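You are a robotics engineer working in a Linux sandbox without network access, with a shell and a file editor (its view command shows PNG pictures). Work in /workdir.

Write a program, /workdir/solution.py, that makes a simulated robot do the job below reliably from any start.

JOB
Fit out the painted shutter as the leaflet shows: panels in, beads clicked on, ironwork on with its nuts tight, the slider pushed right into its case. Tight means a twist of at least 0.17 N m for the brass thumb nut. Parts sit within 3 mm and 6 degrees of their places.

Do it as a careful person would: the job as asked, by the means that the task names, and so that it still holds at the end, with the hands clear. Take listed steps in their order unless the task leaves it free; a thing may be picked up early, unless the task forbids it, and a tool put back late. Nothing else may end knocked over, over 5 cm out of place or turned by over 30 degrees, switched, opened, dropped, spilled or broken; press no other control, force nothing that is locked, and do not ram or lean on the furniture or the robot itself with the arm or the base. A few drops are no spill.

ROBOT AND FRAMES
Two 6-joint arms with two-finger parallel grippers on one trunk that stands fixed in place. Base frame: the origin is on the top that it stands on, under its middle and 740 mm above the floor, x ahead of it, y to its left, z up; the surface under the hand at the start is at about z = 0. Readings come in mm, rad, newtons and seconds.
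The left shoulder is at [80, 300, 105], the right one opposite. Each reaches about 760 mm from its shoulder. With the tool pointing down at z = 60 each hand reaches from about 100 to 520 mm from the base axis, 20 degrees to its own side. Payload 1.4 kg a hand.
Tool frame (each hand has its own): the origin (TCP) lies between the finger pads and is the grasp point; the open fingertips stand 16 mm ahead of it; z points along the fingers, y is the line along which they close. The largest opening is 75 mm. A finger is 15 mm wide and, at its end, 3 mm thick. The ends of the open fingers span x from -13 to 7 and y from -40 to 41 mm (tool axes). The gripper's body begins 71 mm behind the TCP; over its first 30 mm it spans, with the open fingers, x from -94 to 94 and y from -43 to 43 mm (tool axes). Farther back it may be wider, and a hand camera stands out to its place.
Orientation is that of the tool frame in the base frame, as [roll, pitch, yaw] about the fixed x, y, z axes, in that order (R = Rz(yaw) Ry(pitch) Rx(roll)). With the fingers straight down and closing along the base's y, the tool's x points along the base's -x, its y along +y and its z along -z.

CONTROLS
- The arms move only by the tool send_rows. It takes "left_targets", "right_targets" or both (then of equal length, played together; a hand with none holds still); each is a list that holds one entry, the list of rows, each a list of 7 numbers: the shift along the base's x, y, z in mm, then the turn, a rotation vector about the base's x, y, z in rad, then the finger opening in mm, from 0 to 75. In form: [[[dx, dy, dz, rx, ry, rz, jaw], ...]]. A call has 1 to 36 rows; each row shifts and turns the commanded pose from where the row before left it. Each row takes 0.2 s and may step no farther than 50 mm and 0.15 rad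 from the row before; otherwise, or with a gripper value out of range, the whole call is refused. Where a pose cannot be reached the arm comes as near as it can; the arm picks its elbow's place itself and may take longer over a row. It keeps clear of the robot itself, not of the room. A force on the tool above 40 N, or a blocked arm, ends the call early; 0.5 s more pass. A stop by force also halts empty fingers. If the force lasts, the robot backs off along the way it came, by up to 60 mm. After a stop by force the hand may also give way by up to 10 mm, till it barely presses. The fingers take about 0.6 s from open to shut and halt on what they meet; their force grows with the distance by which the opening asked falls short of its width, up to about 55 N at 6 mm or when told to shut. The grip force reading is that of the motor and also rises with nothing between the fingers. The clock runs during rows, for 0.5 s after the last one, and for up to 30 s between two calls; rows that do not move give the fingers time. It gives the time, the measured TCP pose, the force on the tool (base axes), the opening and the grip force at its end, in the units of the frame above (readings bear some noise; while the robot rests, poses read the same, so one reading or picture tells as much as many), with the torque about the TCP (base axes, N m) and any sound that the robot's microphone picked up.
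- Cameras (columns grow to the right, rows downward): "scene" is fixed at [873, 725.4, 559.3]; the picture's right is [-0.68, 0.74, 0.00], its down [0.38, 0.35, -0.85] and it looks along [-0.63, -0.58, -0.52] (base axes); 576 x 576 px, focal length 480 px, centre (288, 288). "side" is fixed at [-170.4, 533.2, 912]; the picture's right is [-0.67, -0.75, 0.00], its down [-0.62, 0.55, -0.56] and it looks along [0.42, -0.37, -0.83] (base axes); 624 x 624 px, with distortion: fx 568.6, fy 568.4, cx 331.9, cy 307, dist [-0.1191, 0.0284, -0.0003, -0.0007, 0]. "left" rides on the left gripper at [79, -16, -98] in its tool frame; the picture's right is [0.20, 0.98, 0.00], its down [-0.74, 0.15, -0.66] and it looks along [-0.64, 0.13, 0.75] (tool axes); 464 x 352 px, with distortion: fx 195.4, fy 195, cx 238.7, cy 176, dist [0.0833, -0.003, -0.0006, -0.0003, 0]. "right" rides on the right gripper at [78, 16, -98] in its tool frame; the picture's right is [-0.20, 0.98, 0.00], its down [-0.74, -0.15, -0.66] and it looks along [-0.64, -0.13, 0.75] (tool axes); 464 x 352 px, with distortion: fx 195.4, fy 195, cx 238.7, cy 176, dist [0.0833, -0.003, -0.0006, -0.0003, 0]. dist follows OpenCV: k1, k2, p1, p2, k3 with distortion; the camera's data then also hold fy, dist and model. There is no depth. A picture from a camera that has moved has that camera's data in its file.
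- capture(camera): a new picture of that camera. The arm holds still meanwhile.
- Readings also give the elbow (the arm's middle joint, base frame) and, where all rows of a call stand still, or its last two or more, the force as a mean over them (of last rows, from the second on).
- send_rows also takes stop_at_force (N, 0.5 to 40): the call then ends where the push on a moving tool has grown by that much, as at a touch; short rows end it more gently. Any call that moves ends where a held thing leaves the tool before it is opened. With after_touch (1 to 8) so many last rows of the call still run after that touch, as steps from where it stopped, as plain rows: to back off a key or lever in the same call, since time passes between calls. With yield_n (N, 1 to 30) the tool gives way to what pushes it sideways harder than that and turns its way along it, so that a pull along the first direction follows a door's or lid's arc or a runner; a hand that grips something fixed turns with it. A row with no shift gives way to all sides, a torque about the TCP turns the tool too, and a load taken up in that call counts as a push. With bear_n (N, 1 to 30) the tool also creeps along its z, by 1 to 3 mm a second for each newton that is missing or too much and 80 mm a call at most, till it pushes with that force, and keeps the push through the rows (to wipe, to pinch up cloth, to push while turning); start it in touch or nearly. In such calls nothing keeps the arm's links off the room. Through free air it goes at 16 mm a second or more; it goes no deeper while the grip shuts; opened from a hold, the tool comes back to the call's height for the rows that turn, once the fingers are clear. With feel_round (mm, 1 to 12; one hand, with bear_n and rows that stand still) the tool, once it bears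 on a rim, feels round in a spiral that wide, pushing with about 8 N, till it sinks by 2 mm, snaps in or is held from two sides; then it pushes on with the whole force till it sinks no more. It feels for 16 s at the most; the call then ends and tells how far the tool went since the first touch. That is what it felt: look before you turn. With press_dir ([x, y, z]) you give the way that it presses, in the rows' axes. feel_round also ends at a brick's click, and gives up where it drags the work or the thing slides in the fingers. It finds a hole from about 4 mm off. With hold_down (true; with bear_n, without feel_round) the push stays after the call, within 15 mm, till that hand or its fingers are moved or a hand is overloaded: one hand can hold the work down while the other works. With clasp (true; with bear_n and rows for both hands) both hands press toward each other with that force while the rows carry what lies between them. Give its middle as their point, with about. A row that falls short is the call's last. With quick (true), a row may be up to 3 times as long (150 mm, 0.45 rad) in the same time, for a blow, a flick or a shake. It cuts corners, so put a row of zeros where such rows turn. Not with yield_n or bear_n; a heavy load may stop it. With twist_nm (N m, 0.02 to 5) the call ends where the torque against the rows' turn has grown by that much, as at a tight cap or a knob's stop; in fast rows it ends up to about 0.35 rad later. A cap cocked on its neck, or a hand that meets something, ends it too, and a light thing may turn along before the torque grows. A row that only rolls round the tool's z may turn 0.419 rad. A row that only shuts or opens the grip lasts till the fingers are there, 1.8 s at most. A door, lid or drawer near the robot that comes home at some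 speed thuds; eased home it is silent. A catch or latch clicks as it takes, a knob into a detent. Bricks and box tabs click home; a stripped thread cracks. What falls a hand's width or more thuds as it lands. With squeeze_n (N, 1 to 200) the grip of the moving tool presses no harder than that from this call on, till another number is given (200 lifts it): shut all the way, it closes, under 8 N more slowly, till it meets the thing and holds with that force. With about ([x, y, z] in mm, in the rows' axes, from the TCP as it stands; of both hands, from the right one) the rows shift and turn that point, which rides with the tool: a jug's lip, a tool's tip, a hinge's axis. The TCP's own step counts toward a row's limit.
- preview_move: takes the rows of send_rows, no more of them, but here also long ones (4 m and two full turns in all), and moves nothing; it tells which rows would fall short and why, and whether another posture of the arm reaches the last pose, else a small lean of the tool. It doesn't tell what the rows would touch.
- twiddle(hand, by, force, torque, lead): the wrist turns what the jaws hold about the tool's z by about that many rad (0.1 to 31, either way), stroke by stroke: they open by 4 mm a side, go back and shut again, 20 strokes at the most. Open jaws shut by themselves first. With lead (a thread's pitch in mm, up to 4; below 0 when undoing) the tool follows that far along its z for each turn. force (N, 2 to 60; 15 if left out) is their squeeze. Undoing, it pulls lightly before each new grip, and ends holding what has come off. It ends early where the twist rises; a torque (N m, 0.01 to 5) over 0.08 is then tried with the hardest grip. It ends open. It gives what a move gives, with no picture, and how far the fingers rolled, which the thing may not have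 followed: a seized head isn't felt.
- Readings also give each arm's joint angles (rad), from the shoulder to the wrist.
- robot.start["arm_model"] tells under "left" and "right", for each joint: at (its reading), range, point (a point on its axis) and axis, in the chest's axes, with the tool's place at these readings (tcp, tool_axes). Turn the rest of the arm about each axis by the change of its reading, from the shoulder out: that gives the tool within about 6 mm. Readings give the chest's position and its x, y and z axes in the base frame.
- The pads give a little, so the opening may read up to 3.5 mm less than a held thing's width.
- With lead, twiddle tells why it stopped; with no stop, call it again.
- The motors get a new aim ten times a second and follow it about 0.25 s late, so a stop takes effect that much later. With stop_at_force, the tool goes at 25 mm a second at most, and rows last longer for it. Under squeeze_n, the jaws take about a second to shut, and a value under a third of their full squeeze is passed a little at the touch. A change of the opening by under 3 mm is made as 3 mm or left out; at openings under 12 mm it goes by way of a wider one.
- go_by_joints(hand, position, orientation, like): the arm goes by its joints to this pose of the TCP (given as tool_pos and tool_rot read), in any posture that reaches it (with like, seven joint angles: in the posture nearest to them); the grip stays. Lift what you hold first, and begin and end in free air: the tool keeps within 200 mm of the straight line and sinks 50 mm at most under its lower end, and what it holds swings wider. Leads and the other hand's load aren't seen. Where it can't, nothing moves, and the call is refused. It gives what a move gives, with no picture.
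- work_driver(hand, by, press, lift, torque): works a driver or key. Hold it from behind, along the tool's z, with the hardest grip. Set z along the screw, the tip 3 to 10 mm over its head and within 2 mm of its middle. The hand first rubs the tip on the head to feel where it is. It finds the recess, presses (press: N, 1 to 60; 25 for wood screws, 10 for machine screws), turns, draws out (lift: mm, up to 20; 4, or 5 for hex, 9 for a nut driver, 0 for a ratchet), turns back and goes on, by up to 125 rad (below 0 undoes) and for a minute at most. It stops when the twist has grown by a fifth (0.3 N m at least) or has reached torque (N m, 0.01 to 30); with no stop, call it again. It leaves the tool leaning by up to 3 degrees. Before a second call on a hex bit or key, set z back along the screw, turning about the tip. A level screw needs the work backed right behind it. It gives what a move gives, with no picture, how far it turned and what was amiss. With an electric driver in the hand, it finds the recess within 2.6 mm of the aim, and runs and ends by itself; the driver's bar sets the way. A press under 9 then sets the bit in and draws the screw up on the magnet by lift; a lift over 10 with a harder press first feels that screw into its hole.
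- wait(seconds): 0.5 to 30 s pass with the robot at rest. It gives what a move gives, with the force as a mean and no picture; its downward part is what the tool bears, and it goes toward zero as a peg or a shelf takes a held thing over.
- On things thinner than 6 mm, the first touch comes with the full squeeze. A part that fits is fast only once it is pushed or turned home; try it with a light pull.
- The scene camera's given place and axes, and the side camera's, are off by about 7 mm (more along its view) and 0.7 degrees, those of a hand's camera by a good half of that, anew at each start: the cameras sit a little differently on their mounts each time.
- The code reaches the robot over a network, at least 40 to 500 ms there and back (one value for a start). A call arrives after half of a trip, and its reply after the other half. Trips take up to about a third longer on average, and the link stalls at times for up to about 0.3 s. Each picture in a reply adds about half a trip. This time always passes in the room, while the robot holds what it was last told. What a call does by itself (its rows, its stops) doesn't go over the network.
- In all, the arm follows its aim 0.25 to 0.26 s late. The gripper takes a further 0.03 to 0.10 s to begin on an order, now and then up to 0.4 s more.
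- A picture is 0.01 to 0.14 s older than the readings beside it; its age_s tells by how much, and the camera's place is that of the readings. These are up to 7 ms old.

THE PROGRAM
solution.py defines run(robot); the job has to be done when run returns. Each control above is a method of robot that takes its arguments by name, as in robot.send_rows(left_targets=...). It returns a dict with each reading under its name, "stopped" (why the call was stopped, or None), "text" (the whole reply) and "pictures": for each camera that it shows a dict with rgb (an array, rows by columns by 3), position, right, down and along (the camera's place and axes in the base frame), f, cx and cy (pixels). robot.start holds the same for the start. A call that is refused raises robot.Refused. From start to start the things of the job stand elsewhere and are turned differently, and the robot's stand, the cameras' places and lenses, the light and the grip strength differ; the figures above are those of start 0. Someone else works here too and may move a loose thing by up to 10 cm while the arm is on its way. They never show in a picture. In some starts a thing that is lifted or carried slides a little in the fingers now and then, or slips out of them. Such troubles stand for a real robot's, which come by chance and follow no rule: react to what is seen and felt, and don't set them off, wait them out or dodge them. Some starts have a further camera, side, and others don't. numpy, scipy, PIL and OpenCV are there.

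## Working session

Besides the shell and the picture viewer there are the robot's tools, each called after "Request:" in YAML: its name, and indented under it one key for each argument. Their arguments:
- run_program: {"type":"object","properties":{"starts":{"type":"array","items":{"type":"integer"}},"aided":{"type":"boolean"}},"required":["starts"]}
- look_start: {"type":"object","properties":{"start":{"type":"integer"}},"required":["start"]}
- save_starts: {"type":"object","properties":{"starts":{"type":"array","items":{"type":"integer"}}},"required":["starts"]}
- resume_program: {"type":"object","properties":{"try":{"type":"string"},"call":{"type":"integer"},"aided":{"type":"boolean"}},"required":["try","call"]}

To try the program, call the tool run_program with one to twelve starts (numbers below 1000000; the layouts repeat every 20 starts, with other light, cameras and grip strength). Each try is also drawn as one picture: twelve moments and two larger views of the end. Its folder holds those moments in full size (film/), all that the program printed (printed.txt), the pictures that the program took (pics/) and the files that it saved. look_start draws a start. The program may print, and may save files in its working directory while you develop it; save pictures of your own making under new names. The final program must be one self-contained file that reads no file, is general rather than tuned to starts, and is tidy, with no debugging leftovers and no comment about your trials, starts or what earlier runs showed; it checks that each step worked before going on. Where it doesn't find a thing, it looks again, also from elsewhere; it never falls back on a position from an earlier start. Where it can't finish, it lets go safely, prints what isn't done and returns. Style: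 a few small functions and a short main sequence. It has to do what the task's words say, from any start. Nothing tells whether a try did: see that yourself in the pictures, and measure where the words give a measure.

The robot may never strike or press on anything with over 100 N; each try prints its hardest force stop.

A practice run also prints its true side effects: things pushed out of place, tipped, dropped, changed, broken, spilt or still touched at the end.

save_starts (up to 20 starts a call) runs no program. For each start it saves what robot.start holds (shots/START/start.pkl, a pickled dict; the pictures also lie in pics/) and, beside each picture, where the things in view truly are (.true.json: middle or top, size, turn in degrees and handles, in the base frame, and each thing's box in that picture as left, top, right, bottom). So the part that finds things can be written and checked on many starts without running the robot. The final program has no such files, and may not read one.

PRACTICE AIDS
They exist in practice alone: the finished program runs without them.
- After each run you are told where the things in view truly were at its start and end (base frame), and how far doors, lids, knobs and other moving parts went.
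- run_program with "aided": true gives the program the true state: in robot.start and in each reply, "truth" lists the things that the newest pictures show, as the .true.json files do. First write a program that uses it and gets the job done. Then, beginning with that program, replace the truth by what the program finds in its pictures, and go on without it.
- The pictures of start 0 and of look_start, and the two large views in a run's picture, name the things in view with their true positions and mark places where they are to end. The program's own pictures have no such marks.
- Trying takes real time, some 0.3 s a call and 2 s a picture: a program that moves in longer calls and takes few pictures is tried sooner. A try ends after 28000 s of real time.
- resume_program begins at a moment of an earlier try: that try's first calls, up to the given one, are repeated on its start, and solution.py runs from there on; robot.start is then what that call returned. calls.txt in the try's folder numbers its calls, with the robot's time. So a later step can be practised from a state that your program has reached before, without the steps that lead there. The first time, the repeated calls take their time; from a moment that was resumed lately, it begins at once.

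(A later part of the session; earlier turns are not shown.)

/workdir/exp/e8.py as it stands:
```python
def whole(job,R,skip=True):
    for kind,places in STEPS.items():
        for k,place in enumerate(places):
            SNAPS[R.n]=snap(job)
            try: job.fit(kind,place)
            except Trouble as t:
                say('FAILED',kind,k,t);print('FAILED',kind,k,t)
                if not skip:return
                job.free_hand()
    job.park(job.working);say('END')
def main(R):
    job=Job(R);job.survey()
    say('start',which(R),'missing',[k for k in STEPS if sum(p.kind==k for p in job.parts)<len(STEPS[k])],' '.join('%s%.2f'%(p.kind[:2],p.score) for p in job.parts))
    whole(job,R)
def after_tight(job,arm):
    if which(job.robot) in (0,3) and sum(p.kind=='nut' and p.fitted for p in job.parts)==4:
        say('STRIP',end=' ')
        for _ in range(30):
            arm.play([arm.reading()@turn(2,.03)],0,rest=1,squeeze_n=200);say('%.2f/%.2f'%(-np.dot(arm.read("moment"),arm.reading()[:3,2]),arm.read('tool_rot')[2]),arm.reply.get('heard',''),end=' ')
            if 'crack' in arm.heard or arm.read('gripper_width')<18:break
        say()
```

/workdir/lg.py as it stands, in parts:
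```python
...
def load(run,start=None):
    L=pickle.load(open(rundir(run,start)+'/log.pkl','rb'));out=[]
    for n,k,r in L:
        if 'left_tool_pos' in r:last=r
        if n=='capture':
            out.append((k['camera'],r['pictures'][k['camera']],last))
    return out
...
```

```bash
cd /workdir && cat src/e_job.py src/dev.py; ./mk.sh exp/e8.py
```

```text
# ---------------------------------------------------------------- the job

UP, OUTSIDE = np.array([0., 0, 1]), np.array([0., -1, 0])
# For each kind: the side it comes from, how far from its place it first meets something, and how far when it is in.
ENTRIES = {"panel": (UP, 11, 0), "long bead": (UP, 5, 0), "short bead": (UP, 13.5, 0), "hinge": (UP, 13.5, 0),
           "case": (UP, 13.5, 0), "handle": (UP, 13.5, 0), "nut": (UP, 10.5, 4.6), "slider": (OUTSIDE, 110.5, 0)}
# What the left hand looks at to see its side of the bench; mirrored for the right.
SIGHTS = [(120, 440), (150, 220), (40, 60), (-90, 0), (-150, 200), (-20, 320), (-130, 460)]
TUCKED = inverse(shift(270, 0, 200) @ turn(1, -.26) @ DOWN)
TIGHT = .27      # N m, with a margin for the wrist's friction


def track(view, arm, parts):
    """Finds the held part in the hand: near where it was taken, unless it has clearly slid."""
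    tool = view.pose @ inv(arm.mount)

    def fitted(slide, doubt, reaches):
        return fit_part([view], Part(arm.held.kind, tool @ slide @ arm.taken), parts, doubt, reaches, tool)

    best = fitted(np.eye(4), spread((1.2, .3, .4), (.7, 1.2, .7)), (5, 3, 2, 2))
    slid = max((fitted(shift(x, 0, z) @ turn(1, a), spread((4, .3, 3), (.7, 6, .7)), (10, 7, 5, 3, 2, 2))
                for x, z, a in ((0, 0, 0), (0, 5, 0), (8, 0, 0), (-8, 0, 0), (0, 2, .2), (0, 2, -.2))), key=lambda p: p.score)
    say("    track %.2f" % best.score, mm(inv(tool) @ best.pose @ inv(arm.taken)), "%.2f" % slid.score, mm(inv(tool) @ slid.pose @ inv(arm.taken)))
    if slid.score > best.score + .15:
        say("  SLID", mm(inv(tool) @ slid.pose @ inv(arm.taken)), "%.2f %.2f" % (best.score, slid.score))
        best, arm.taken = slid, inv(tool) @ slid.pose
    arm.held.pose, arm.held.score = inv(tool) @ best.pose, best.score


def twist_withstood(arm):
    """Twists the gripped nut harder and harder, and tells whether the wrist's torque shows that it is tight."""
    for _ in range(12):
        arm.play([arm.reading() @ turn(2, .03)], 0, rest=1, squeeze_n=45)
        torque = -np.dot(arm.read("moment"), arm.reading()[:3, 2])
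        say("%.2f" % torque, end=" ")
        if torque > TIGHT:
            return True
    return False


class Job:
    def __init__(self, robot):
        self.robot, self.parts = robot, []
        self.arms = [Arm(robot, "left"), Arm(robot, "right")]
        self.working = self.arms[1]

    def loose(self, kind):
        return [p for p in self.parts if p.kind == kind and not p.fitted]

    def fitted(self):
        return [p for p in self.parts if p.fitted]

    def others(self, part):
        return [p for p in self.parts if p is not part]

    # ------------------------------------------------------------ getting about

    def swing(self, arm, goal, jaw=None):
        """Goes to a pose by the joints, drawn in and up no more than it takes to keep clear of things."""
        ends = inverse(arm.reading()), inverse(arm.aim(goal))
        opening = max(arm.read("gripper_width"), jaw or 0)

        def gap(a):
            return clearance(arm, arm.true(forward(a)), opening, self.parts, arm.held)

        enough, ways = min(14, gap(ends[0]) - 1, gap(ends[1]) - 1), []
        for tuck in (0, .1, .2, .35, .6, 1):
            corners = [ends[0], *(a + tuck * (TUCKED - a) * (0, 1, 1, 1, 1, 0) for a in ends), ends[1]]
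            ways.append((min(map(gap, joint_path(corners, .07))), corners))
            if ways[-1][0] >= enough:
                break
        stopped = arm.play(map(forward, joint_path(max(ways, key=lambda way: way[0])[1])), jaw)
        if stopped:
            raise Trouble(stopped)
        arm.settle(goal, 4, 2)

    def park(self, arm):
        self.swing(arm, arm.stand @ spot(0, 0, 0, 35 * arm.side) @ shift(210, 0, 150) @ turn(1, -.1) @ DOWN)

    def travel(self, arm, goal, jaw=None):
        if self.working is not arm:
            self.park(self.working)
        self.working = arm
        self.swing(arm, arm.leaned(goal), jaw)

    def rise(self, arm, height):
        arm.settle(arm.leaned(shift(0, 0, height) @ arm.tool()), 4, 3)

    # ------------------------------------------------------------ looking

    def look(self, arm):
        """Takes a picture, and refines the arm's model and the held part's pose by it."""
        view = arm.capture()
        arm.mask_hand(view)
        arm.learn(view, self.parts + ([Part(arm.held.kind, arm.tool() @ arm.held.pose)] if arm.held else []))
        if arm.held:
            track(view, arm, self.parts)
            note_held(view, arm, self.parts)
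        return view

    def stations(self, arm, roll=0):
        """Tool poses from which this hand sees its side of the bench."""
        for x, y in SIGHTS:
            x, y, _ = carry(inv(arm.stand), (x, y * arm.side, 0))
            radius = np.clip(np.hypot(x, y) - 70, 165, 430)
            tilt = np.clip((np.hypot(x, y) - radius - 25) / 250, -.2, .35)
            yield arm.stand @ turn(2, np.arctan2(y, x)) @ spot(radius, 0, 175, roll) @ turn(1, -tilt) @ DOWN

    def look_around(self, point):
        """Views of a spot from three sides, by the nearer hand."""
        arm = min(self.arms, key=lambda a: abs(norm(a.stand[:2, 3] - point[:2]) - 250))
        radial, views = np.degrees(np.arctan2(*(point - arm.stand[:3, 3])[1::-1])), []
        for roll in (70, 0, -70):
            poses = [spot(*point[:2], height, radial + roll) @ shift(out, 0, 0) @ turn(1, -tilt) @ DOWN
                     for height in (105, 140) for out, tilt in ((-45, .25), (-10, 0), (40, -.2), (-120, .45), (-200, .6))]
            poses = [p for p in poses if slack(arm.angles(p)) > .05 and clearance(arm, p, 75, self.parts) > 20]
            if poses:
                self.travel(arm, poses[0], 75)
                views.append(self.look(arm))
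        return views

    def scan(self, view, kinds):
        """Takes the loose parts in view into the list; of those that overlap or are too many, the better seen stay."""
        kept = self.fitted()
        found = [p for kind in kinds for p in detect(view, kind, view.pose[:2, 3] + 180 * view.pose[:2, 2], 270, kept)
                 if p.whole and p.score > .5]
        for part in found:
            part.sure = part.score > .62 and part.pose[2, 2] > .998
        for part in sorted(found + [p for p in self.parts if not p.fitted], key=lambda p: -p.score - p.shape.radius / 400):
            if sum(p.kind == part.kind for p in kept) < len(STEPS[part.kind]) and not any(part.overlaps(p) for p in kept):
                kept.append(part)
        self.parts = kept

    def locate(self, kind, guess):
        """Studies from several sides how a part that is not on the list lies, at or near a guessed pose."""
        point = carry(guess, SHAPES[kind].middle)
        views, leads = self.look_around(point), []
        seen = [(p, view) for view in views for p in detect(view, kind, point[:2], 200, self.fitted())]
        for part, view in sorted(seen, key=lambda pair: -pair[0].score)[:8] + [(Part(kind, guess), v) for v in views[:1]]:
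            if (not any(part.overlaps(p) for p in self.loose(kind))
                    and not any(norm(part.middle() - p.middle()) < 3 for p, _ in leads)):
                leads.append((part, view))
        found = [examine([view] + [v for v in views if v is not view], kind, part.pose, self.parts)
                 for part, view in leads[:3] + leads[3:][-1:]]
        part = max(found, key=lambda p: p.score, default=Part(kind, guess))
        say("  locate", self.robot.n, kind, len(views), " ".join("%.2f" % p.score for p in found), mm(part.pose))
        note_part(views, part)
        if part.score > .36:
            part.pose, part.sure, part.studied = nearest_alike(kind, part.pose, guess), True, True
            self.parts.append(part)

    def search(self, kind):
        """Looks over the whole bench, in more and more ways, till a loose part of this kind is found."""
        for roll, arm in itertools.product((0, 65, -65), sorted(self.arms, key=lambda a: a is not self.working)):
            for pose in self.stations(arm, roll):
                self.travel(arm, pose, 75)
                self.scan(self.look(arm), [kind])
                say("  search", self.robot.n, kind, len(self.loose(kind)))
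                if self.loose(kind):
                    return

    def survey(self):
        """Finds the shutter, calibrates each arm on it and lists the loose parts."""
        pictures = self.robot.start["pictures"]
        shutter = shutter_match([View(pictures[c]) for c in ("scene", "side") if c in pictures], (350, 0), 600, range(-12, 13, 3))
        for arm in self.arms:
            arm.stand = inv(shutter) @ arm.foot
        for arm in self.arms:
            for roll in (0, 20, -20):
                views = []
                for pose in list(self.stations(arm, roll)):
                    self.travel(arm, pose, 75)
                    views.append(arm.capture())
                if arm.calibrate(views, (2, 3, 1, 4, 5, 0, 6)):
                    break
            else:
                raise Trouble(f"the {arm.name} camera cannot make out the shutter")
            for view in views:
                self.scan(view, STEPS)

    # ------------------------------------------------------------ handling

    def confirm(self, arm, part, thorough):
        """Looks at a loose part from near, and makes sure that it still lies as expected."""
        view, others = self.look(arm), self.others(part)
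        seen, rivals = refit([view], part.kind, part.pose, others), []
        if thorough and not part.studied:
            rivals = [examine([view], part.kind, seen.pose, others)] + detect(view, part.kind, part.pose[:2, 3], 140, self.fitted())
        rival = max([p.score for p in rivals if p.overlaps(seen)
                     and apart(nearest_alike(p.kind, p.pose, seen.pose), seen.pose) > 12], default=0)
        say("  confirm %d %.2f" % (self.robot.n, seen.score), mm(inv(part.pose) @ seen.pose), "%.2f" % rival)
        note_part([view], seen)
        if seen.score < max(rival, .4 if thorough and not part.studied else .28) or apart(seen.pose, part.pose) > 15:
            part.sure = False
            raise Trouble("it lies otherwise than it seemed")
        part.pose = seen.pose

    def pick(self, arm, part, grip):
        self.travel(arm, shift(0, 0, 45) @ part.pose @ grip.pose @ shift(0, 0, -10), 75)
        self.confirm(arm, part, True)
        arm.move(arm.leaned(shift(0, 0, 12) @ part.pose @ grip.pose @ shift(0, 0, -10)), jaw=grip.opening, rest=1)
        self.confirm(arm, part, False)
        goal = part.pose @ grip.pose
        arm.settle(goal @ shift(0, 0, -17), 1.2, 3)
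        arm.settle(goal, 1.2, 3)
        say("  at grip", mm(inv(goal) @ arm.tool()), end="")
        width = arm.grip(0)
        say(" width", width, mm(inv(goal) @ arm.tool()))
        part.sure = part.studied = False
        if abs(width - grip.width + .5) > 3.2:
            arm.grip(grip.opening)
            raise Trouble("the grip failed")
        self.parts.remove(part)
        part.pose = arm.taken = from_vector(to_vector(inv(arm.tool()) @ goal) * (1, 0, 1, 0, 1, 0)) @ inv(grip.pose)
        arm.held, arm.grasp = part, grip
        self.rise(arm, 30)

    def release(self, arm):
        """Opens the fingers and draws them clear."""
        part, arm.held = arm.held, None
        part.pose = arm.tool() @ part.pose
        self.parts.append(part)
        sideways = arm.tool()[2, 2] > -.4
        arm.grip(arm.grasp.opening + 12 * sideways)
        arm.settle(arm.leaned(arm.tool() @ shift(0, 0, -45 if sideways else -20)), 4, 2)
        self.rise(arm, 30)
        arm.grip(75)
        return part

    def set_down(self, arm, pose):
        self.travel(arm, shift(0, 0, 25) @ pose @ inv(arm.held.pose))
        self.look(arm)
        arm.settle(shift(0, 0, 7) @ pose @ inv(arm.held.pose), 2, 2)
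        arm.move(shift(0, 0, -3) @ pose @ inv(arm.held.pose), stop_at_force=10)
        say("  set down", self.robot.n, mm(inv(pose) @ arm.tool() @ arm.held.pose), brief(arm))
        part = self.release(arm)
        part.sure = pose[2, 2] > .999
        floor = carry(pose, part.shape.corners)[:, 2].min() - part.shape.corners[:, 2].min()
        lying = laid(part.kind, stance(part.kind, pose))
        part.pose = spot(*part.middle()[:2], floor, heading(part.pose)) @ shift(*-part.shape.middle[:2], 0) @ lying

    def insert(self, arm, place):
        """Lines the held part up with its place and pushes it in, feeling for the way where it catches."""
        out, first, last = ENTRIES[arm.held.kind]

        def tool_at(distance):
            return shift(*distance * out) @ place @ inv(arm.held.pose)

        def is_in():
            say("  in?", self.robot.n, mm(inv(place) @ arm.tool() @ arm.held.pose), brief(arm))
            miss = (arm.tool() @ arm.held.pose - place)[:3, 3] - last * out
            return -3.2 < miss @ out < 2.9 and norm(np.cross(miss, out)) < 4.5

        for distance, within in ((first + 12, 2), (first + 5, .8), (first + 2, .7)):
            self.look(arm)
            arm.settle(arm.leaned(tool_at(distance)), within, 4)
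        say("  hover", self.robot.n, mm(inv(place) @ arm.tool() @ arm.held.pose))
        arm.heard = ""
        arm.move(tool_at(first - 2), stop_at_force=12)
        for feel in (0, 3):
            if feel:
                arm.press(-out, 12, feel_round=feel)
                if is_in():
                    return True
            arm.move(tool_at(last - 3), stop_at_force=14)
            arm.press(-out, 10)
            if is_in():
                return True
        return False

    def drive_home(self, arm):
        """Clicks a bead on or pushes the slider to its stop, and then eases the push."""
        kind = arm.held.kind
        for newtons in [18] if kind == "slider" else (18, 26, 30) if "bead" in kind else []:
            if "snap" not in arm.heard:
                arm.press(-ENTRIES[kind][0], newtons)
                say("  pressed", newtons, (arm.tool() @ arm.held.pose)[:3, 3], brief(arm))
        arm.press(-ENTRIES[kind][0], 1)
        return "bead" not in kind or "snap" in arm.heard

    def tighten(self, arm, place):
        """Runs the nut down, stroke by stroke, till it withstands a measured twist."""
        nut, arm.held = arm.held, None
        run, tight, empty = stroke(arm, place, self.parts), False, 0
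        start = int(np.argmin([apart(arm.tool(), tool) for tool in run]))
        say("  stroke", len(run), start, end=" ")
        for k in range(700 // len(run)):
            stopped = arm.play([arm.reading()] + [arm.aim(t) for t in run[start::3]], 0, squeeze_n=22, twist_nm=.1, quick=True)
            empty = 0 if arm.read("gripper_width") > 18 else empty + 1
            if stopped or empty:
                say("\n  stop", k, arm.read("moment"), brief(arm)[:90], end=" ")
            tight = bool(stopped) and not empty and twist_withstood(arm)
            if tight or empty == 3:
                break
            end, start = int(np.argmin([apart(arm.tool(), tool) for tool in run])), 0
            arm.play([arm.reading()] + [arm.aim(t) for t in run[end::-3] + run[:1]], 36, quick=True)
        say("strokes", k, tight, arm.heard)
        after_tight(self, arm)
        arm.play([], 36, rest=1, squeeze_n=200)
        arm.held = nut
        return tight

    def sits(self, part, place, views):
        part.pose = place
        fit_part(views, part, self.others(part), spread((1.2, 1.2, .4), (.4, .4, 1.2)))
        say("  result %d %.2f %.2f" % (self.robot.n, part.score, inside_score(views, part)), mm(inv(place) @ part.pose))
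        note_part(views, part)
        return part.score * inside_score(views, part) > .33 and apart(part.pose, place) < 3

    def put(self, arm, place):
        """Puts the held part in its place, makes it fast there and checks how it sits."""
        kind = arm.held.kind
        out, first, _ = ENTRIES[kind]
        self.travel(arm, shift(*(first + 20) * out + 20 * (UP - out * out[2])) @ place @ inv(arm.held.pose))
        for _ in range(3):
            if self.insert(arm, place) and self.drive_home(arm):
                fast = kind != "nut" or self.tighten(arm, place)
                part = self.release(arm)
                part.fitted = fast and (self.sits(part, place, [self.look(arm)])
                                        or self.sits(part, place, self.look_around(place[:3, 3])))
                if not part.fitted:
                    raise Trouble("it does not sit fast in its place")
                return
            arm.settle(shift(*(first + 8) * out) @ place @ inv(arm.held.pose), 3, 2)
        if "bead" in kind:    # then its groove is taken to face up
            arm.held.pose = arm.taken = arm.taken @ rolled(kind, 180)
        raise Trouble("it does not go in")

    def free_hand(self):
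        """After a mishap: sets down what the hand still holds, or finds what it has lost."""
        arm = self.working
        self.rise(arm, 25)
        if arm.held:
            kind, back = arm.held.kind, inv(arm.held.pose)
            roll = stance(kind, DOWN @ arm.held.pose)
            poses = [s @ laid(kind, roll) for s in free_spots(arm, kind, roll, self.parts)]
            spots = [(norm((p @ back - arm.tool())[:2, 3]) / 100 + float(reach_cost(arm, p @ back)), (p,)) for p in poses]
            _, choice = cheapest(spots, lambda pose: room_cost(arm, pose @ back, arm.grasp, self.parts))
            self.set_down(arm, *choice)
        if arm.lost:
            self.locate(*arm.lost)
            arm.lost = None

    def next_part(self, kind, place):
        """The loose part of this kind that is nearest to a place, once it is known how it lies."""
        for _ in range(6):
            if not self.loose(kind):
                self.search(kind)
            part = min(self.loose(kind), key=lambda p: norm((p.pose - place)[:2, 3]), default=None)
            if part is None:
                break
            if part.sure:
                return part
            self.parts.remove(part)
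            self.locate(kind, part.pose)

    def fit(self, kind, place):
        """Brings a part of this kind to its place, by way of other spots where one grip won't do."""
        mishap = None
        for _ in range(24):
            try:
                if mishap:
                    self.free_hand()
                mishap, part = None, self.next_part(kind, place)
                if part is None:
                    break
                cost, move = plan(self.arms, part, place, self.parts)
                if move is None:
                    part.sure = False
                    raise Trouble("it is out of reach")
                arm, grip, pose = move
                say(kind, self.robot.n, arm.name, "tilt %.0f" % np.degrees(np.arccos(-(part.pose @ grip.pose)[2, 2].clip(-1, 1))), "cost %.1f" % cost, mm(part.pose), "->", mm(pose))
                self.pick(arm, part, grip)
                if norm((pose - place)[:3, 3]) < 1:
                    return self.put(arm, pose)
                self.set_down(arm, pose)
            except Trouble as trouble:
                mishap = trouble
                say("  TROUBLE", self.robot.n, trouble, brief(self.working))
        raise Trouble(mishap or "it was not found")




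# ======== DEV
import pickle, time, re, os, traceback
np.set_printoptions(precision=1,suppress=True,linewidth=200)
LOG=[];OUT=[]
def say(*a,end='\n'): OUT.append(' '.join(map(str,a))+end)
def mm(T): return '('+' '.join('%.1f'%v for v in to_vector(T)*(1,1,1,57.3,57.3,57.3))+')'
def brief(arm):
    t=[l for l in arm.reply['text'].split('\n') if not re.match(r'(left|right)[_ ](tool|force|moment|grip|joint|elbow|mean)|chest|time_s|truth',l)]
    t=re.sub(r'; the commanded pose[^/]*| \((left|right) hand\)|the (left|right) tool |stopped in ','',' / '.join(t)).replace('the force on the tool changed by as much as was asked','FORCE')
    return 'F%s w%.1f %s'%(np.array(arm.read('force')),arm.read('gripper_width'),t[:200])
class Rec:
    def __init__(s,robot):
        s.r=robot; s.Refused=robot.Refused; s.start=robot.start; s.truth=robot.start.get('truth'); s.n=0
        LOG.append(('start',{},robot.start))
    def __getattr__(s,n):
        if n.startswith('__'): raise AttributeError(n)
        def f(**k):
            t=time.time();r=getattr(s.r,n)(**k); r['wall']=time.time()-t; LOG.append((n,k,r)); s.truth=r.get('truth',s.truth); s.n+=1
            return r
        return f
def snap(job):
    d=dict(parts=[(p.kind,p.pose,p.score,p.fitted) for p in job.parts],working=job.working and job.working.name,
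      arms=[{k:v for k,v in vars(a).items() if k not in('robot','held','grasp')} for a in job.arms])
    for a in d['arms']: a['reply']={k:v for k,v in a['reply'].items() if k!='pictures'}
    return pickle.loads(pickle.dumps(d))
def restore(job,d):
    job.parts=[]
    for k,pose,sc,f in d['parts']:
        p=Part(k,pose,sc);p.fitted=f;p.sure=True;job.parts.append(p)
    for a,v in zip(job.arms,d['arms']):
        vars(a).update(v)
        if a.name==d['working']:job.working=a
SNAPS={};LOOKS=[]
_learn=Arm.learn
def learn(arm,view,parts,**k):
    a=_learn(arm,view,parts,**k);view.look=dict(n=view.n,arm=arm.name,pose=view.pose.copy(),mount=arm.mount,width=view.width,agreement=a,held=False,
        part=None,parts=[(q.kind,q.pose.copy(),q.fitted) for q in parts]);LOOKS.append(view.look)
    return a
Arm.learn=learn
def note_held(view,arm,parts):
    view.look.update(held=True,part=(arm.held.kind,arm.held.pose.copy(),arm.held.score),before=arm.taken.copy(),parts=[(q.kind,q.pose.copy(),q.fitted) for q in parts])
def note_part(views,p):
    for v in views:v.look.update(part=(p.kind,p.pose.copy(),p.score),parts=[q for q in v.look['parts'] if q[2] or q[0]!=p.kind or norm((q[1]-p.pose)[:3,3])>25])
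def after_tight(job,arm):pass
TABLE={0: [873.0, 725.0, 559.0], 1: [1027.0, 992.0, 647.0], 2: [854.0, 797.0, 456.0], 3: [-318.0, 815.0, 563.0], 4: [-587.0, 935.0, 531.0], 5: [3.0, 67.0, 1156.0], 6: [961.0, 1674.0, 510.0], 7: [210.0, 1009.0, 592.0], 8: [-634.0, 1102.0, 386.0], 9: [-28.0, 1021.0, 346.0], 10: [-471.0, 1146.0, 544.0], 11: [-560.0, 1190.0, 486.0], 12: [-376.0, 1110.0, 614.0], 13: [933.0, 1055.0, 650.0], 14: [-586.0, 1020.0, 522.0], 15: [-360.0, 915.0, 499.0], 16: [7.0, -493.0, 1036.0], 17: [-269.0, 966.0, 570.0], 18: [217.0, 1426.0, 553.0], 19: [17.0, -571.0, 898.0]}
def which(R): return min(TABLE,key=lambda s:norm(np.subtract(R.start["pictures"]["scene"]["position"],TABLE[s])))
_capture=Arm.capture
def capture(arm):
    v=_capture(arm);v.n=getattr(arm.robot,'n',0);return v
Arm.capture=capture
def run(robot):
    R=Rec(robot);t=time.process_time()
    try: main(R)
    except Exception: say(traceback.format_exc());print('CRASH')
    finally:
        say('calls',R.n,'cpu %.0f'%(time.process_time()-t),'wall %.0f'%sum(r.get('wall',0) for _,_,r in LOG),'sim',max(r.get('time_s',0) for _,_,r in LOG))
        pickle.dump(LOG,open('log.pkl','wb'));open('say.txt','w').write(''.join(OUT));pickle.dump(SNAPS,open('snaps.pkl','wb'));pickle.dump(LOOKS,open('looks.pkl','wb'))
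```

Request:
run_program:
  starts: [0,1,2,3,5,10,11,15,16,17,18,19]
  aided: true

```text
start 0: the simulator could not run this start; take another

start 1: the simulator could not run this start; take another

start 2: the simulator could not run this start; take another

start 3: the simulator could not run this start; take another

start 5: the simulator could not run this start; take another

start 10: the simulator could not run this start; take another

start 11: the simulator could not run this start; take another

start 15: the simulator could not run this start; take another

start 16: the simulator could not run this start; take another

start 17: the simulator could not run this start; take another

start 18: the simulator could not run this start; take another

start 19: the simulator could not run this start; take another
```

```bash
cd /workdir && ls -la runs | tail -20 && ls -la runs/* | tail -30 && df -h /workdir /tmp && du -sh runs && free -m && python -c "import solution; print('ok')"
```

```text
drwxr-xr-x  4 agent agent 4096 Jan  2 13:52 007_start15
drwxr-xr-x  4 agent agent 4096 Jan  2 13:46 007_start17
drwxr-xr-x  4 agent agent 4096 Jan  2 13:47 007_start19
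drwxr-xr-x  4 agent agent 4096 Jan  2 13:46 007_start2
drwxr-xr-x  4 agent agent 4096 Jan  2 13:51 007_start3
drwxr-xr-x  4 agent agent 4096 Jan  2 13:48 007_start5
drwxr-xr-x  4 agent agent 4096 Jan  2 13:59 007_start7
drwxr-xr-x  4 agent agent 4096 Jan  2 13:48 007_start8
drwxr-xr-x  4 agent agent 4096 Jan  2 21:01 008_start0
drwxr-xr-x  4 agent agent 4096 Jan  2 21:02 008_start1
drwxr-xr-x  4 agent agent 4096 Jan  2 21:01 008_start10
drwxr-xr-x  4 agent agent 4096 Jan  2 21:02 008_start11
drwxr-xr-x  4 agent agent 4096 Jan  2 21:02 008_start15
drwxr-xr-x  4 agent agent 4096 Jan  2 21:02 008_start16
drwxr-xr-x  4 agent agent 4096 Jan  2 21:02 008_start17
drwxr-xr-x  4 agent agent 4096 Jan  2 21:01 008_start18
drwxr-xr-x  4 agent agent 4096 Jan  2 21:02 008_start19
drwxr-xr-x  4 agent agent 4096 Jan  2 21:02 008_start2
drwxr-xr-x  4 agent agent 4096 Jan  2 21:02 008_start3
drwxr-xr-x  4 agent agent 4096 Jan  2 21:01 008_start5
drwxr-xr-x  2 agent agent  40960 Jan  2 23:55 pics
-rw-r--r--  1 agent agent    108 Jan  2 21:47 printed.txt
-rw-r--r--  1 agent agent  77193 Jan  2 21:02 solution.py

runs/008_start2:
total 232
drwxr-xr-x  4 agent agent   4096 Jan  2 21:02 .
drwxr-xr-x 35 agent agent   4096 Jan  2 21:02 ..
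drwxr-xr-x  2 agent agent 102400 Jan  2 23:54 .link
drwxr-xr-x  2 agent agent  36864 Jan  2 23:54 pics
-rw-r--r--  1 agent agent     49 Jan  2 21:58 printed.txt
-rw-r--r--  1 agent agent  77193 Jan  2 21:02 solution.py

runs/008_start3:
total 240
drwxr-xr-x  4 agent agent   4096 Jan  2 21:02 .
drwxr-xr-x 35 agent agent   4096 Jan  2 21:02 ..
drwxr-xr-x  2 agent agent 110592 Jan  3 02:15 .link
drwxr-xr-x  2 agent agent  36864 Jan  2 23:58 pics
-rw-r--r--  1 agent agent     36 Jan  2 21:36 printed.txt
-rw-r--r--  1 agent agent  77193 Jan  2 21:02 solution.py

runs/008_start5:
total 192
drwxr-xr-x  4 agent agent  4096 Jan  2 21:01 .
drwxr-xr-x 35 agent agent  4096 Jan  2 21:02 ..
drwxr-xr-x  2 agent agent 69632 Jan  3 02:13 .link
drwxr-xr-x  2 agent agent 28672 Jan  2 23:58 pics
-rw-r--r--  1 agent agent   138 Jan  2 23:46 printed.txt
-rw-r--r--  1 agent agent 77193 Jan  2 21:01 solution.py
Filesystem      Size  Used Avail Use% Mounted on
/dev/vda        252G  4.7G   77G   6% /
/dev/vda        252G  4.7G   77G   6% /
2.0G	runs
               total        used        free      shared  buff/cache   available
Mem:            3984         310        3740          13         116        3674
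Swap:              0           0           0
ok
```

```bash
cd /workdir && for d in runs/008_*; do echo "== $d  pics $(ls $d/pics | wc -l) link $(ls $d/.link | wc -l) first $(ls -l --time-style=full-iso $d/pics | sed -n 2p | awk '{print $7}' | cut -c1-8) last $(ls -lt --time-style=full-iso $d/pics | sed -n 2p | awk '{print $6,$7,$9}')"; cat $d/printed.txt; ls $d; done; ps aux | head -30
```

```text
== runs/008_start0  pics 534 link 2894 first 00:00:00 last 1970-01-01 00:00:00.000000000 000_left.json
FAILED nut 0 it lies otherwise than it seemed
pics
printed.txt
solution.py
== runs/008_start1  pics 622 link 3230 first 00:00:00 last 1970-01-01 00:00:00.000000000 000_left.json
FAILED nut 1 it lies otherwise than it seemed
FAILED nut 2 it lies otherwise than it seemed
pics
printed.txt
solution.py
== runs/008_start10  pics 736 link 2852 first 00:00:00 last 1970-01-01 00:00:00.000000000 000_left.json
FAILED nut 0 it was not found
FAILED nut 1 it was not found
pics
printed.txt
solution.py
== runs/008_start11  pics 582 link 3170 first 00:00:00 last 1970-01-01 00:00:00.000000000 000_left.json
FAILED nut 1 it does not go in
pics
printed.txt
solution.py
== runs/008_start15  pics 514 link 1722 first 00:00:00 last 1970-01-01 00:00:00.000000000 000_left.json
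FAILED nut 0 it is out of reach
pics
printed.txt
solution.py
== runs/008_start16  pics 842 link 2778 first 00:00:00 last 1970-01-01 00:00:00.000000000 000_left.json
FAILED nut 0 it is out of reach
FAILED nut 1 it is out of reach
FAILED nut 2 it is out of reach
pics
printed.txt
solution.py
== runs/008_start17  pics 886 link 3954 first 00:00:00 last 1970-01-01 00:00:00.000000000 000_left.json
FAILED hinge 0 it lies otherwise than it seemed
FAILED hinge 1 it lies otherwise than it seemed
pics
printed.txt
solution.py
== runs/008_start18  pics 744 link 3870 first 00:00:00 last 1970-01-01 00:00:00.000000000 000_left.json
FAILED long bead 0 it lies otherwise than it seemed
pics
printed.txt
solution.py
== runs/008_start19  pics 1280 link 5430 first 00:00:00 last 1970-01-01 00:00:00.000000000 000_left.json
FAILED short bead 0 the grip failed
FAILED short bead 1 the grip failed
FAILED short bead 2 the grip failed
pics
printed.txt
solution.py
== runs/008_start2  pics 940 link 3703 first 00:00:00 last 1970-01-01 00:00:00.000000000 000_left.json
FAILED handle 0 it lies otherwise than it seemed
pics
printed.txt
solution.py
== runs/008_start3  pics 864 link 4014 first 00:00:00 last 1970-01-01 00:00:00.000000000 000_left.json
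FAILED short bead 3 the grip failed
pics
printed.txt
solution.py
== runs/008_start5  pics 702 link 2772 first 00:00:00 last 1970-01-01 00:00:00.000000000 000_left.json
FAILED nut 0 it lies otherwise than it seemed
FAILED nut 1 it lies otherwise than it seemed
FAILED nut 2 it lies otherwise than it seemed
pics
printed.txt
solution.py
USER       PID %CPU %MEM    VSZ   RSS TTY      STAT START   TIME COMMAND
root         1  0.4  0.3  65624 13612 ?        S<Ll Jan02   4:35 /process_api --firecracker-init --addr 0.0.0.0:2024 --max-ws-buffer-size 32768 --block-local-connections --log-vsock-port 5002 --control-vsock-port 5001 --listen-vsock-port 2024 --tcp-readiness-only --auth-required
root         2  0.0  0.0      0     0 ?        S    Jan02   0:00 [kthreadd]
root         3  0.0  0.0      0     0 ?        S    Jan02   0:00 [pool_workqueue_release]
root         4  0.0  0.0      0     0 ?        I<   Jan02   0:00 [kworker/R-rcu_gp]
root         5  0.0  0.0      0     0 ?        I<   Jan02   0:00 [kworker/R-sync_wq]
root         6  0.0  0.0      0     0 ?        I<   Jan02   0:00 [kworker/R-kvfree_rcu_reclaim]
root         7  0.0  0.0      0     0 ?        I<   Jan02   0:00 [kworker/R-slub_flushwq]
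root         8  0.0  0.0      0     0 ?        I<   Jan02   0:00 [kworker/R-netns]
root        10  0.0  0.0      0     0 ?        I<   Jan02   0:00 [kworker/0:0H-kblockd]
root        13  0.0  0.0      0     0 ?        I<   Jan02   0:00 [kworker/R-mm_percpu_wq]
root        14  0.0  0.0      0     0 ?        S    Jan02   0:02 [ksoftirqd/0]
root        15  0.0  0.0      0     0 ?        I    Jan02   0:09 [rcu_preempt]
root        16  0.0  0.0      0     0 ?        S    Jan02   0:00 [rcu_exp_par_gp_kthread_worker/0]
root        17  0.0  0.0      0     0 ?        S    Jan02   0:00 [rcu_exp_gp_kthread_worker]
root        18  0.0  0.0      0     0 ?        S    Jan02   0:00 [migration/0]
root        19  0.0  0.0      0     0 ?        I<   Jan02   0:00 [kworker/R-vmap_drain]
root        20  0.0  0.0      0     0 ?        I<   Jan02   0:00 [kworker/R-vmap_drain_helpers]
root        21  0.0  0.0      0     0 ?        S    Jan02   0:00 [cpuhp/0]
root        22  0.0  0.0      0     0 ?        S    Jan02   0:00 [cpuhp/1]
root        23  0.0  0.0      0     0 ?        S    Jan02   0:00 [migration/1]
root        24  0.0  0.0      0     0 ?        S    Jan02   0:02 [ksoftirqd/1]
root        26  0.0  0.0      0     0 ?        I<   Jan02   0:00 [kworker/1:0H-kblockd]
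root        27  0.0  0.0      0     0 ?        S    Jan02   0:00 [kdevtmpfs]
root        28  0.0  0.0      0     0 ?        I<   Jan02   0:00 [kworker/R-inet_frag_wq]
root        29  0.0  0.0      0     0 ?        I    Jan02   0:00 [rcu_tasks_kthread]
root        30  0.0  0.0      0     0 ?        I    Jan02   0:00 [rcu_tasks_rude_kthread]
root        31  0.0  0.0      0     0 ?        I<   Jan02   0:00 [kworker/R-cgroup_pidlist_destroy]
root        32  0.0  0.0      0     0 ?        S    Jan02   0:00 [kauditd]
root        33  0.0  0.0      0     0 ?        S<   Jan02   0:00 [pr/ttyS0]
```

```bash
cd /workdir && ls -la --time-style=full-iso runs/008_start0/.link | head -12; ls -lat --time-style=full-iso runs/008_start0/.link | head -8; ls -lat --time-style=full-iso runs/008_start3/.link | head -6; ls runs/008_start0/pics | tail -4; ls -a runs/007_start3
```

```text
total 12924
drwxr-xr-x 2 agent agent 69632 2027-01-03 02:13:15.537567603 +0000 .
drwxr-xr-x 4 agent agent  4096 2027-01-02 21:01:53.352118998 +0000 ..
-rw-r--r-- 1 agent agent  5425 1970-01-01 00:00:00.000000000 +0000 answer0
-rw-r--r-- 1 agent agent  3972 1970-01-01 00:00:00.000000000 +0000 answer1
-rw-r--r-- 1 agent agent  3980 1970-01-01 00:00:00.000000000 +0000 answer10
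-rw-r--r-- 1 agent agent  3985 1970-01-01 00:00:00.000000000 +0000 answer100
-rw-r--r-- 1 agent agent  3989 1970-01-01 00:00:00.000000000 +0000 answer1000
-rw-r--r-- 1 agent agent  3997 1970-01-01 00:00:00.000000000 +0000 answer1001
-rw-r--r-- 1 agent agent  4007 1970-01-01 00:00:00.000000000 +0000 answer1002
-rw-r--r-- 1 agent agent  4320 1970-01-01 00:00:00.000000000 +0000 answer1003
-rw-r--r-- 1 agent agent  3993 1970-01-01 00:00:00.000000000 +0000 answer1004
total 12924
drwxr-xr-x 2 agent agent 69632 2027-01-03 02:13:15.537567603 +0000 .
-rw-r--r-- 1 agent agent   216 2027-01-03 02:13:15.537567603 +0000 call1446
-rw-r--r-- 1 agent agent    63 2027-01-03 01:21:48.360688983 +0000 call1445
-rw-r--r-- 1 agent agent   627 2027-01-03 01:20:10.692685413 +0000 call1444
-rw-r--r-- 1 agent agent   107 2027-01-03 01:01:58.208645484 +0000 call1443
-rw-r--r-- 1 agent agent   215 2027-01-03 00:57:14.724635123 +0000 call1442
-rw-r--r-- 1 agent agent   214 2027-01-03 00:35:19.612587057 +0000 call1441
total 18900
drwxr-xr-x 2 agent agent 110592 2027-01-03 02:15:07.645900881 +0000 .
-rw-r--r-- 1 agent agent    210 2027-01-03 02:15:07.645900881 +0000 call2006
-rw-r--r-- 1 agent agent     62 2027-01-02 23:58:49.642531628 +0000 call2005
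-rw-r--r-- 1 agent agent   1493 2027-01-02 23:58:46.931686899 +0000 call2004
-rw-r--r-- 1 agent agent     62 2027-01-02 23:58:37.424506568 +0000 call2003
987_left.json
987_left.png
989_left.json
989_left.png
.
..
calls.txt
film
film.png
log.pkl
looks.pkl
pics
printed.txt
say.txt
snaps.pkl
solution.py
```

```bash
cd /workdir && head -c 700 runs/008_start0/.link/call1000; echo; echo; head -c 4200 runs/008_start0/.link/answer1000; echo; python - <<'E'
import os,glob,time
for s in (0,3,19,15):
    d=f'runs/008_start{s}/.link'
    ts=sorted((int(os.path.basename(f)[4:]),os.path.getmtime(f)) for f in glob.glob(d+'/call*'))
    print(s,len(ts),[(n,time.strftime('%H:%M',time.gmtime(t))) for n,t in ts[::150]+ts[-8:]])
E
```

```text
{"name": "send_rows", "input": {"left_targets": [[[0.0, 0.0, 0.0, 0.004025186, 0.001490557, -0.029691347, 0.0], [0.0, 0.0, 0.0, -0.0, 0.0, -0.0, 0.0]]], "squeeze_n": 45}, "slept": 0.0}

{"stopped": null, "text": "time_s: 2081.6\nleft_tool_pos: [443.6, 180.6, 75.9]\nleft_tool_rot: [-3.016, 0.07, -1.718]\nleft_force: [-0.5, -0.1, -0.9]\nleft_moment: [0.03, -0.01, 0.0]\nleft_gripper_width: 0.0\nleft_grip_force: 42.1\nleft_joint angles: [0.225, 0.38, 0.0, 1.562, 1.079, 1.649, 1.639]\nleft_elbow: [175.1, 274.0, 350.1]\nright_tool_pos: [239.4, -434.4, 153.1]\nright_tool_rot: [-3.116, 0.143, 2.515]\nright_force: [-0.2, 0.6, 1.1]\nright_moment: [0.02, -0.01, 0.01]\nright_gripper_width: 74.7\nright_grip_force: 0.0\nright_joint angles: [-0.625, -0.14, 0.0, 1.827, 1.311, 1.597, 0.002]\nright_elbow: [46.0, -290.1, 365.9]\nleft joints allow a turn about the tool's z of: [3.84, -0.349]\nchest position: [0.1, -0.0, 105.0]\nchest axes: [[1.0, 0.0, 0.0], [0.0, 1.0, 0.0], [0.0, 0.0, 1.0]]", "time_s": 2081.6, "left_tool_pos": [443.6, 180.6, 75.9], "left_tool_rot": [-3.016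, 0.07, -1.718], "left_force": [-0.5, -0.1, -0.9], "left_moment": [0.03, -0.01, 0.0], "left_gripper_width": 0.0, "left_grip_force": 42.1, "left_joint angles": [0.225, 0.38, 0.0, 1.562, 1.079, 1.649, 1.639], "left_elbow": [175.1, 274.0, 350.1], "right_tool_pos": [239.4, -434.4, 153.1], "right_tool_rot": [-3.116, 0.143, 2.515], "right_force": [-0.2, 0.6, 1.1], "right_moment": [0.02, -0.01, 0.01], "right_gripper_width": 74.7, "right_grip_force": 0.0, "right_joint angles": [-0.625, -0.14, 0.0, 1.827, 1.311, 1.597, 0.002], "right_elbow": [46.0, -290.1, 365.9], "left joints allow a turn about the tool's z of": [3.84, -0.349], "chest position": [0.1, -0.0, 105.0], "chest axes": [[1.0, 0.0, 0.0], [0.0, 1.0, 0.0], [0.0, 0.0, 1.0]], "truth": [{"name": "orange shutter panel", "centre": [326.0, 158.0, 47.0], "size": [110.0, 90.0, 22.0], "yaw": 90.0, "tilt": 2, "foot_top_z": [34.0, 59.0]}, {"name": "orange shutter panel", "centre": [327.0, -12.0, 42.0], "size": [110.0, 90.0, 22.0], "yaw": 90.0, "tilt": 2, "foot_top_z": [29.0, 54.0]}, {"name": "black shutter hinge", "centre": [430.0, 198.0, 55.0], "size": [72.0, 74.0, 16.0], "yaw": -90.0, "tilt": 2, "foot_top_z": [46.0, 64.0]}, {"name": "black shutter hinge", "centre": [429.0, -52.0, 47.0], "size": [72.0, 74.0, 16.0], "yaw": -90.0, "tilt": 2, "foot_top_z": [38.0, 56.0]}, {"name": "black bow handle", "centre": [233.0, 167.0, 68.0], "size": [190.0, 26.0, 44.0], "yaw": 90.0, "tilt": 2, "foot_top_z": [43.0, 93.0]}, {"name": "black tower bolt case", "centre": [234.0, -41.0, 49.0], "size": [168.0, 44.0, 18.0], "yaw": -90.0, "tilt": 2, "foot_top_z": [37.0, 60.0]}, {"name": "tower bolt slider", "centre": [512.0, -252.0, 26.0], "size": [125.0, 16.0, 34.0], "yaw": -90.0, "tilt": 0, "foot_top_z": [9.0, 43.0]}, {"name": "long teal bead strip", "centre":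 [277.0, 158.0, 53.0], "size": [138.0, 18.0, 14.0], "yaw": -90.0, "tilt": 2, "foot_top_z": [44.0, 62.0]}, {"name": "long teal bead strip", "centre": [377.0, -12.0, 48.0], "size": [138.0, 18.0, 14.0], "yaw": -90.0, "tilt": 2, "foot_top_z": [39.0, 57.0]}, {"name": "long teal bead strip", "centre": [377.0, 158.0, 53.0], "size": [138.0, 18.0, 14.0], "yaw": -90.0, "tilt": 2, "foot_top_z": [44.0, 62.0]}, {"name": "long teal bead strip", "centre": [277.0, -12.0, 48.0], "size": [138.0, 18.0, 14.0], "yaw": -90.0, "tilt": 2, "foot_top_z": [39.0, 57.0]}, {"name": "short teal bead strip", "centre": [327.0, 98.0, 51.0], "size": [18.0, 80.0, 14.0], "yaw": -90.0, "tilt": 2, "foot_top_z": [44.0, 58.0]}, {"name": "short teal bead strip", "centre": [327.0, 48.0, 49.0], "size": [18.0, 80.0, 14.0], "yaw": -91.0, "tilt": 2, "foot_top_z": [42.0, 57.0]}, {"name": "short teal bead strip", "centre": [326.0, 218.0, 55.0], "size": [18.0, 80.0, 14.0], "yaw": -91.0, "tilt": 2, "foot_top_z": [47.0, 62.0]}, {"name": "short teal bead strip", "centre": [327.0, -72.0, 46.0], "size": [18.0, 80.0, 14.0], "yaw": -90.0, "tilt": 2, "foot_top_z": [39.0, 53.0]}, {"name": "brass thumb nut", "centre": [414.0, 198.0, 61.0], "size": [24.0, 24.0, 20.0], "yaw": 178.0, "tilt": 2, "foot_top_z": [51.0, 71.0]}], "pictures": {}}
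0 1446 [(1, '21:01'), (151, '21:13'), (301, '21:17'), (451, '21:22'), (601, '21:35'), (751, '22:10'), (901, '22:31'), (1051, '22:55'), (1201, '23:20'), (1351, '23:44'), (1439, '00:03'), (1440, '00:25'), (1441, '00:35'), (1442, '00:57'), (1443, '01:01'), (1444, '01:20'), (1445, '01:21'), (1446, '02:13')]
3 2006 [(1, '21:02'), (151, '21:14'), (301, '21:18'), (451, '21:22'), (601, '21:26'), (751, '21:32'), (901, '21:36'), (1051, '21:43'), (1201, '22:00'), (1351, '22:25'), (1501, '22:47'), (1651, '23:12'), (1801, '23:39'), (1951, '23:54'), (1999, '23:58'), (2000, '23:58'), (2001, '23:58'), (2002, '23:58'), (2003, '23:58'), (2004, '23:58'), (2005, '23:58'), (2006, '02:15')]
19 2714 [(1, '21:02'), (151, '21:13'), (301, '21:16'), (451, '21:19'), (601, '21:22'), (751, '21:25'), (901, '21:29'), (1051, '21:33'), (1201, '21:36'), (1351, '21:40'), (1501, '21:44'), (1651, '21:48'), (1801, '21:55'), (1951, '22:10'), (2101, '22:28'), (2251, '22:46'), (2401, '23:09'), (2551, '23:34'), (2701, '23:55'), (2707, '23:55'), (2708, '23:55'), (2709, '23:55'), (2710, '23:55'), (2711, '23:55'), (2712, '23:55'), (2713, '23:55'), (2714, '02:13')]
15 860 [(1, '21:02'), (151, '21:14'), (301, '21:18'), (451, '21:21'), (601, '21:37'), (751, '22:56'), (853, '23:56'), (854, '23:56'), (855, '23:56'), (856, '23:57'), (857, '23:57'), (858, '23:57'), (859, '23:57'), (860, '02:15')]
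```

```bash
cd /workdir && cat lg.py off.py; cat runs/008_start0/pics/003_left.json; echo; python - <<'E'
import pickle
L=pickle.load(open('runs/007_start3/log.pkl','rb'))
for n,k,r in L[:5]:
    print(n,list(r.keys()),{c:{a:(type(b).__name__) for a,b in p.items()} for c,p in r['pictures'].items()})
E
```

```text
import pickle,cv2,numpy as np,glob
def rundir(run,start=None):
    return glob.glob(f'/workdir/runs/{run:03d}_start{"*" if start is None else start}')[0]
def load(run,start=None):
    L=pickle.load(open(rundir(run,start)+'/log.pkl','rb'));out=[]
    for n,k,r in L:
        if 'left_tool_pos' in r:last=r
        if n=='capture':
            out.append((k['camera'],r['pictures'][k['camera']],last))
    return out
def sheet(ims,path,cols=4,s=1,labels=None,flip=True):
    t=[]
    for i,im in enumerate(ims):
        im=np.ascontiguousarray(im[::-1,::-1,::-1] if flip else im[:,:,::-1])
        if s!=1: im=cv2.resize(im,None,fx=s,fy=s,interpolation=cv2.INTER_CUBIC if s>1 else cv2.INTER_AREA)
        cv2.putText(im,str(labels[i] if labels else i),(5,22),0,.7,(0,255,255),2);t.append(im)
    while len(t)%cols:t.append(t[0]*0)
    cv2.imwrite(path,np.vstack([np.hstack(t[k:k+cols]) for k in range(0,len(t),cols)]))
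def crops(items,path,cols=3,size=(640,480),gam=.65):
    t=[]
    for im,x,y,w in items:
        im=im[::-1,::-1,::-1];h=w*size[1]/size[0];s=size[0]/w
        c=cv2.warpAffine(np.ascontiguousarray(im),np.array([[s,0,-s*(x-w/2)],[0,s,-s*(y-h/2)]]),size,flags=cv2.INTER_CUBIC)
        t.append((255*(c/255.)**gam).astype(np.uint8))
    while len(t)%cols:t.append(t[0]*0)
    cv2.imwrite(path,np.vstack([np.hstack(t[k:k+cols]) for k in range(0,len(t),cols)]))
import sys,pickle,time,types
sys.path.insert(0,'/workdir')
import lg,lay
src=''.join(open(f'/workdir/src/{n}.py').read() for n in ('a_model','b_vision','c_arm','d_plan'))
exec(compile(src,'src','exec'))
np.set_printoptions(precision=1,suppress=True,linewidth=170)
def say(*a,end='\n'):print(*a,end=end)
class Fake:
    def __init__(s,start): s.start=start
    def capture(s,camera): return {'pictures':{camera:s.pic}}
def survey(run,start):
    L=pickle.load(open(lg.rundir(run,start)+'/log.pkl','rb'));R=Fake(L[0][2])
    arms={n:Arm(R,n) for n in('left','right')};views={'left':[],'right':[],'scene':[]}
    for n,k,r in L:
        if 'left_tool_pos' in r:last=r
        if n=='capture':
            c=k['camera'];R.pic=r['pictures'][c]
            if c in arms: arms[c].reply=last;views[c].append(arms[c].capture())
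            else: views[c].append(View(R.pic))
    return R,arms,views
def frame_truth(i):
    lb=[t['centre'] for t in lay.truth(i%20) if t['name'].startswith('long')]
    return min(c[0] for c in lb)+25,lb[0][1]+305
def overlay(view,parts=(),s=2,held=None,mount=None,shutter=True):
    im=cv2.resize((255*(view.rgb/255)**.75).astype(np.uint8),None,fx=s,fy=s,interpolation=cv2.INTER_CUBIC)
    back=inv(view.pose);scene=[(SHUTTER,back)]+[(p.shape,back@p.pose) for p in parts]
    if held is not None: scene.append((held.shape,inv(mount)@held.pose))
    for k,(sh,po) in enumerate(scene):
        if k==0 and not shutter: continue
        pts=outline(view,sh,po,scene,False)[0]
        for u in (view.pixels(pts)+.5)*s-.5:
            cv2.circle(im,(int(round(u[0])),int(round(u[1]))),0 if s<3 else 1,(0,255,0) if k==0 else (255,0,255),-1)
    return im
{"position": [304.1, 421.8, 257.1], "right": [-0.6591, 0.7513, -0.0354], "down": [0.4538, 0.4348, 0.7778], "along": [0.5997, 0.4965, -0.6276], "f": 195.4, "cx": 238.7, "cy": 176.0, "fy": 195.0, "dist": [0.0833, -0.003, -0.0006, -0.0003, 0], "model": "radial", "age_s": 0.032}
start ['stopped', 'text', 'time_s', 'left_tool_pos', 'left_tool_rot', 'left_force', 'left_moment', 'left_gripper_width', 'left_grip_force', 'left_joint angles', 'left_elbow', 'right_tool_pos', 'right_tool_rot', 'right_force', 'right_moment', 'right_gripper_width', 'right_grip_force', 'right_joint angles', 'right_elbow', 'chest position', 'chest axes', 'truth', 'pictures', 'arm_model'] {'scene': {'position': 'ndarray', 'right': 'ndarray', 'down': 'ndarray', 'along': 'ndarray', 'f': 'float', 'cx': 'float', 'cy': 'float', 'age_s': 'float', 'rgb': 'ndarray'}, 'right': {'position': 'ndarray', 'right': 'ndarray', 'down': 'ndarray', 'along': 'ndarray', 'f': 'float', 'cx':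 'float', 'cy': 'float', 'fy': 'float', 'dist': 'ndarray', 'model': 'str', 'age_s': 'float', 'rgb': 'ndarray'}, 'left': {'position': 'ndarray', 'right': 'ndarray', 'down': 'ndarray', 'along': 'ndarray', 'f': 'float', 'cx': 'float', 'cy': 'float', 'fy': 'float', 'dist': 'ndarray', 'model': 'str', 'age_s': 'float', 'rgb': 'ndarray'}, 'side': {'position': 'ndarray', 'right': 'ndarray', 'down': 'ndarray', 'along': 'ndarray', 'f': 'float', 'cx': 'float', 'cy': 'float', 'fy': 'float', 'dist': 'ndarray', 'model': 'str', 'age_s': 'float', 'rgb': 'ndarray'}}
send_rows ['stopped', 'text', 'time_s', 'left_tool_pos', 'left_tool_rot', 'left_force', 'left_moment', 'left_gripper_width', 'left_grip_force', 'left_joint angles', 'left_elbow', 'right_tool_pos', 'right_tool_rot', 'right_force', 'right_moment', 'right_gripper_width', 'right_grip_force', 'right_joint angles', 'right_elbow', "right joints allow a turn about the tool's z of", 'chest position', 'chest axes', 'truth', 'pictures', 'wall'] {}
send_rows ['stopped', 'text', 'time_s', 'left_tool_pos', 'left_tool_rot', 'left_force', 'left_moment', 'left_gripper_width', 'left_grip_force', 'left_joint angles', 'left_elbow', 'right_tool_pos', 'right_tool_rot', 'right_force', 'right_moment', 'right_gripper_width', 'right_grip_force', 'right_joint angles', 'right_elbow', "left joints allow a turn about the tool's z of", 'chest position', 'chest axes', 'truth', 'pictures', 'wall'] {}
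capture ['stopped', 'text', 'taken', 'truth', 'pictures', 'wall'] {'left': {'position': 'ndarray', 'right': 'ndarray', 'down': 'ndarray', 'along': 'ndarray', 'f': 'float', 'cx': 'float', 'cy': 'float', 'fy': 'float', 'dist': 'ndarray', 'model': 'str', 'age_s': 'float', 'rgb': 'ndarray'}}
send_rows ['stopped', 'text', 'time_s', 'left_tool_pos', 'left_tool_rot', 'left_force', 'left_moment', 'left_gripper_width', 'left_grip_force', 'left_joint angles', 'left_elbow', 'right_tool_pos', 'right_tool_rot', 'right_force', 'right_moment', 'right_gripper_width', 'right_grip_force', 'right_joint angles', 'right_elbow', "left joints allow a turn about the tool's z of", 'chest position', 'chest axes', 'truth', 'pictures', 'wall'] {}
```

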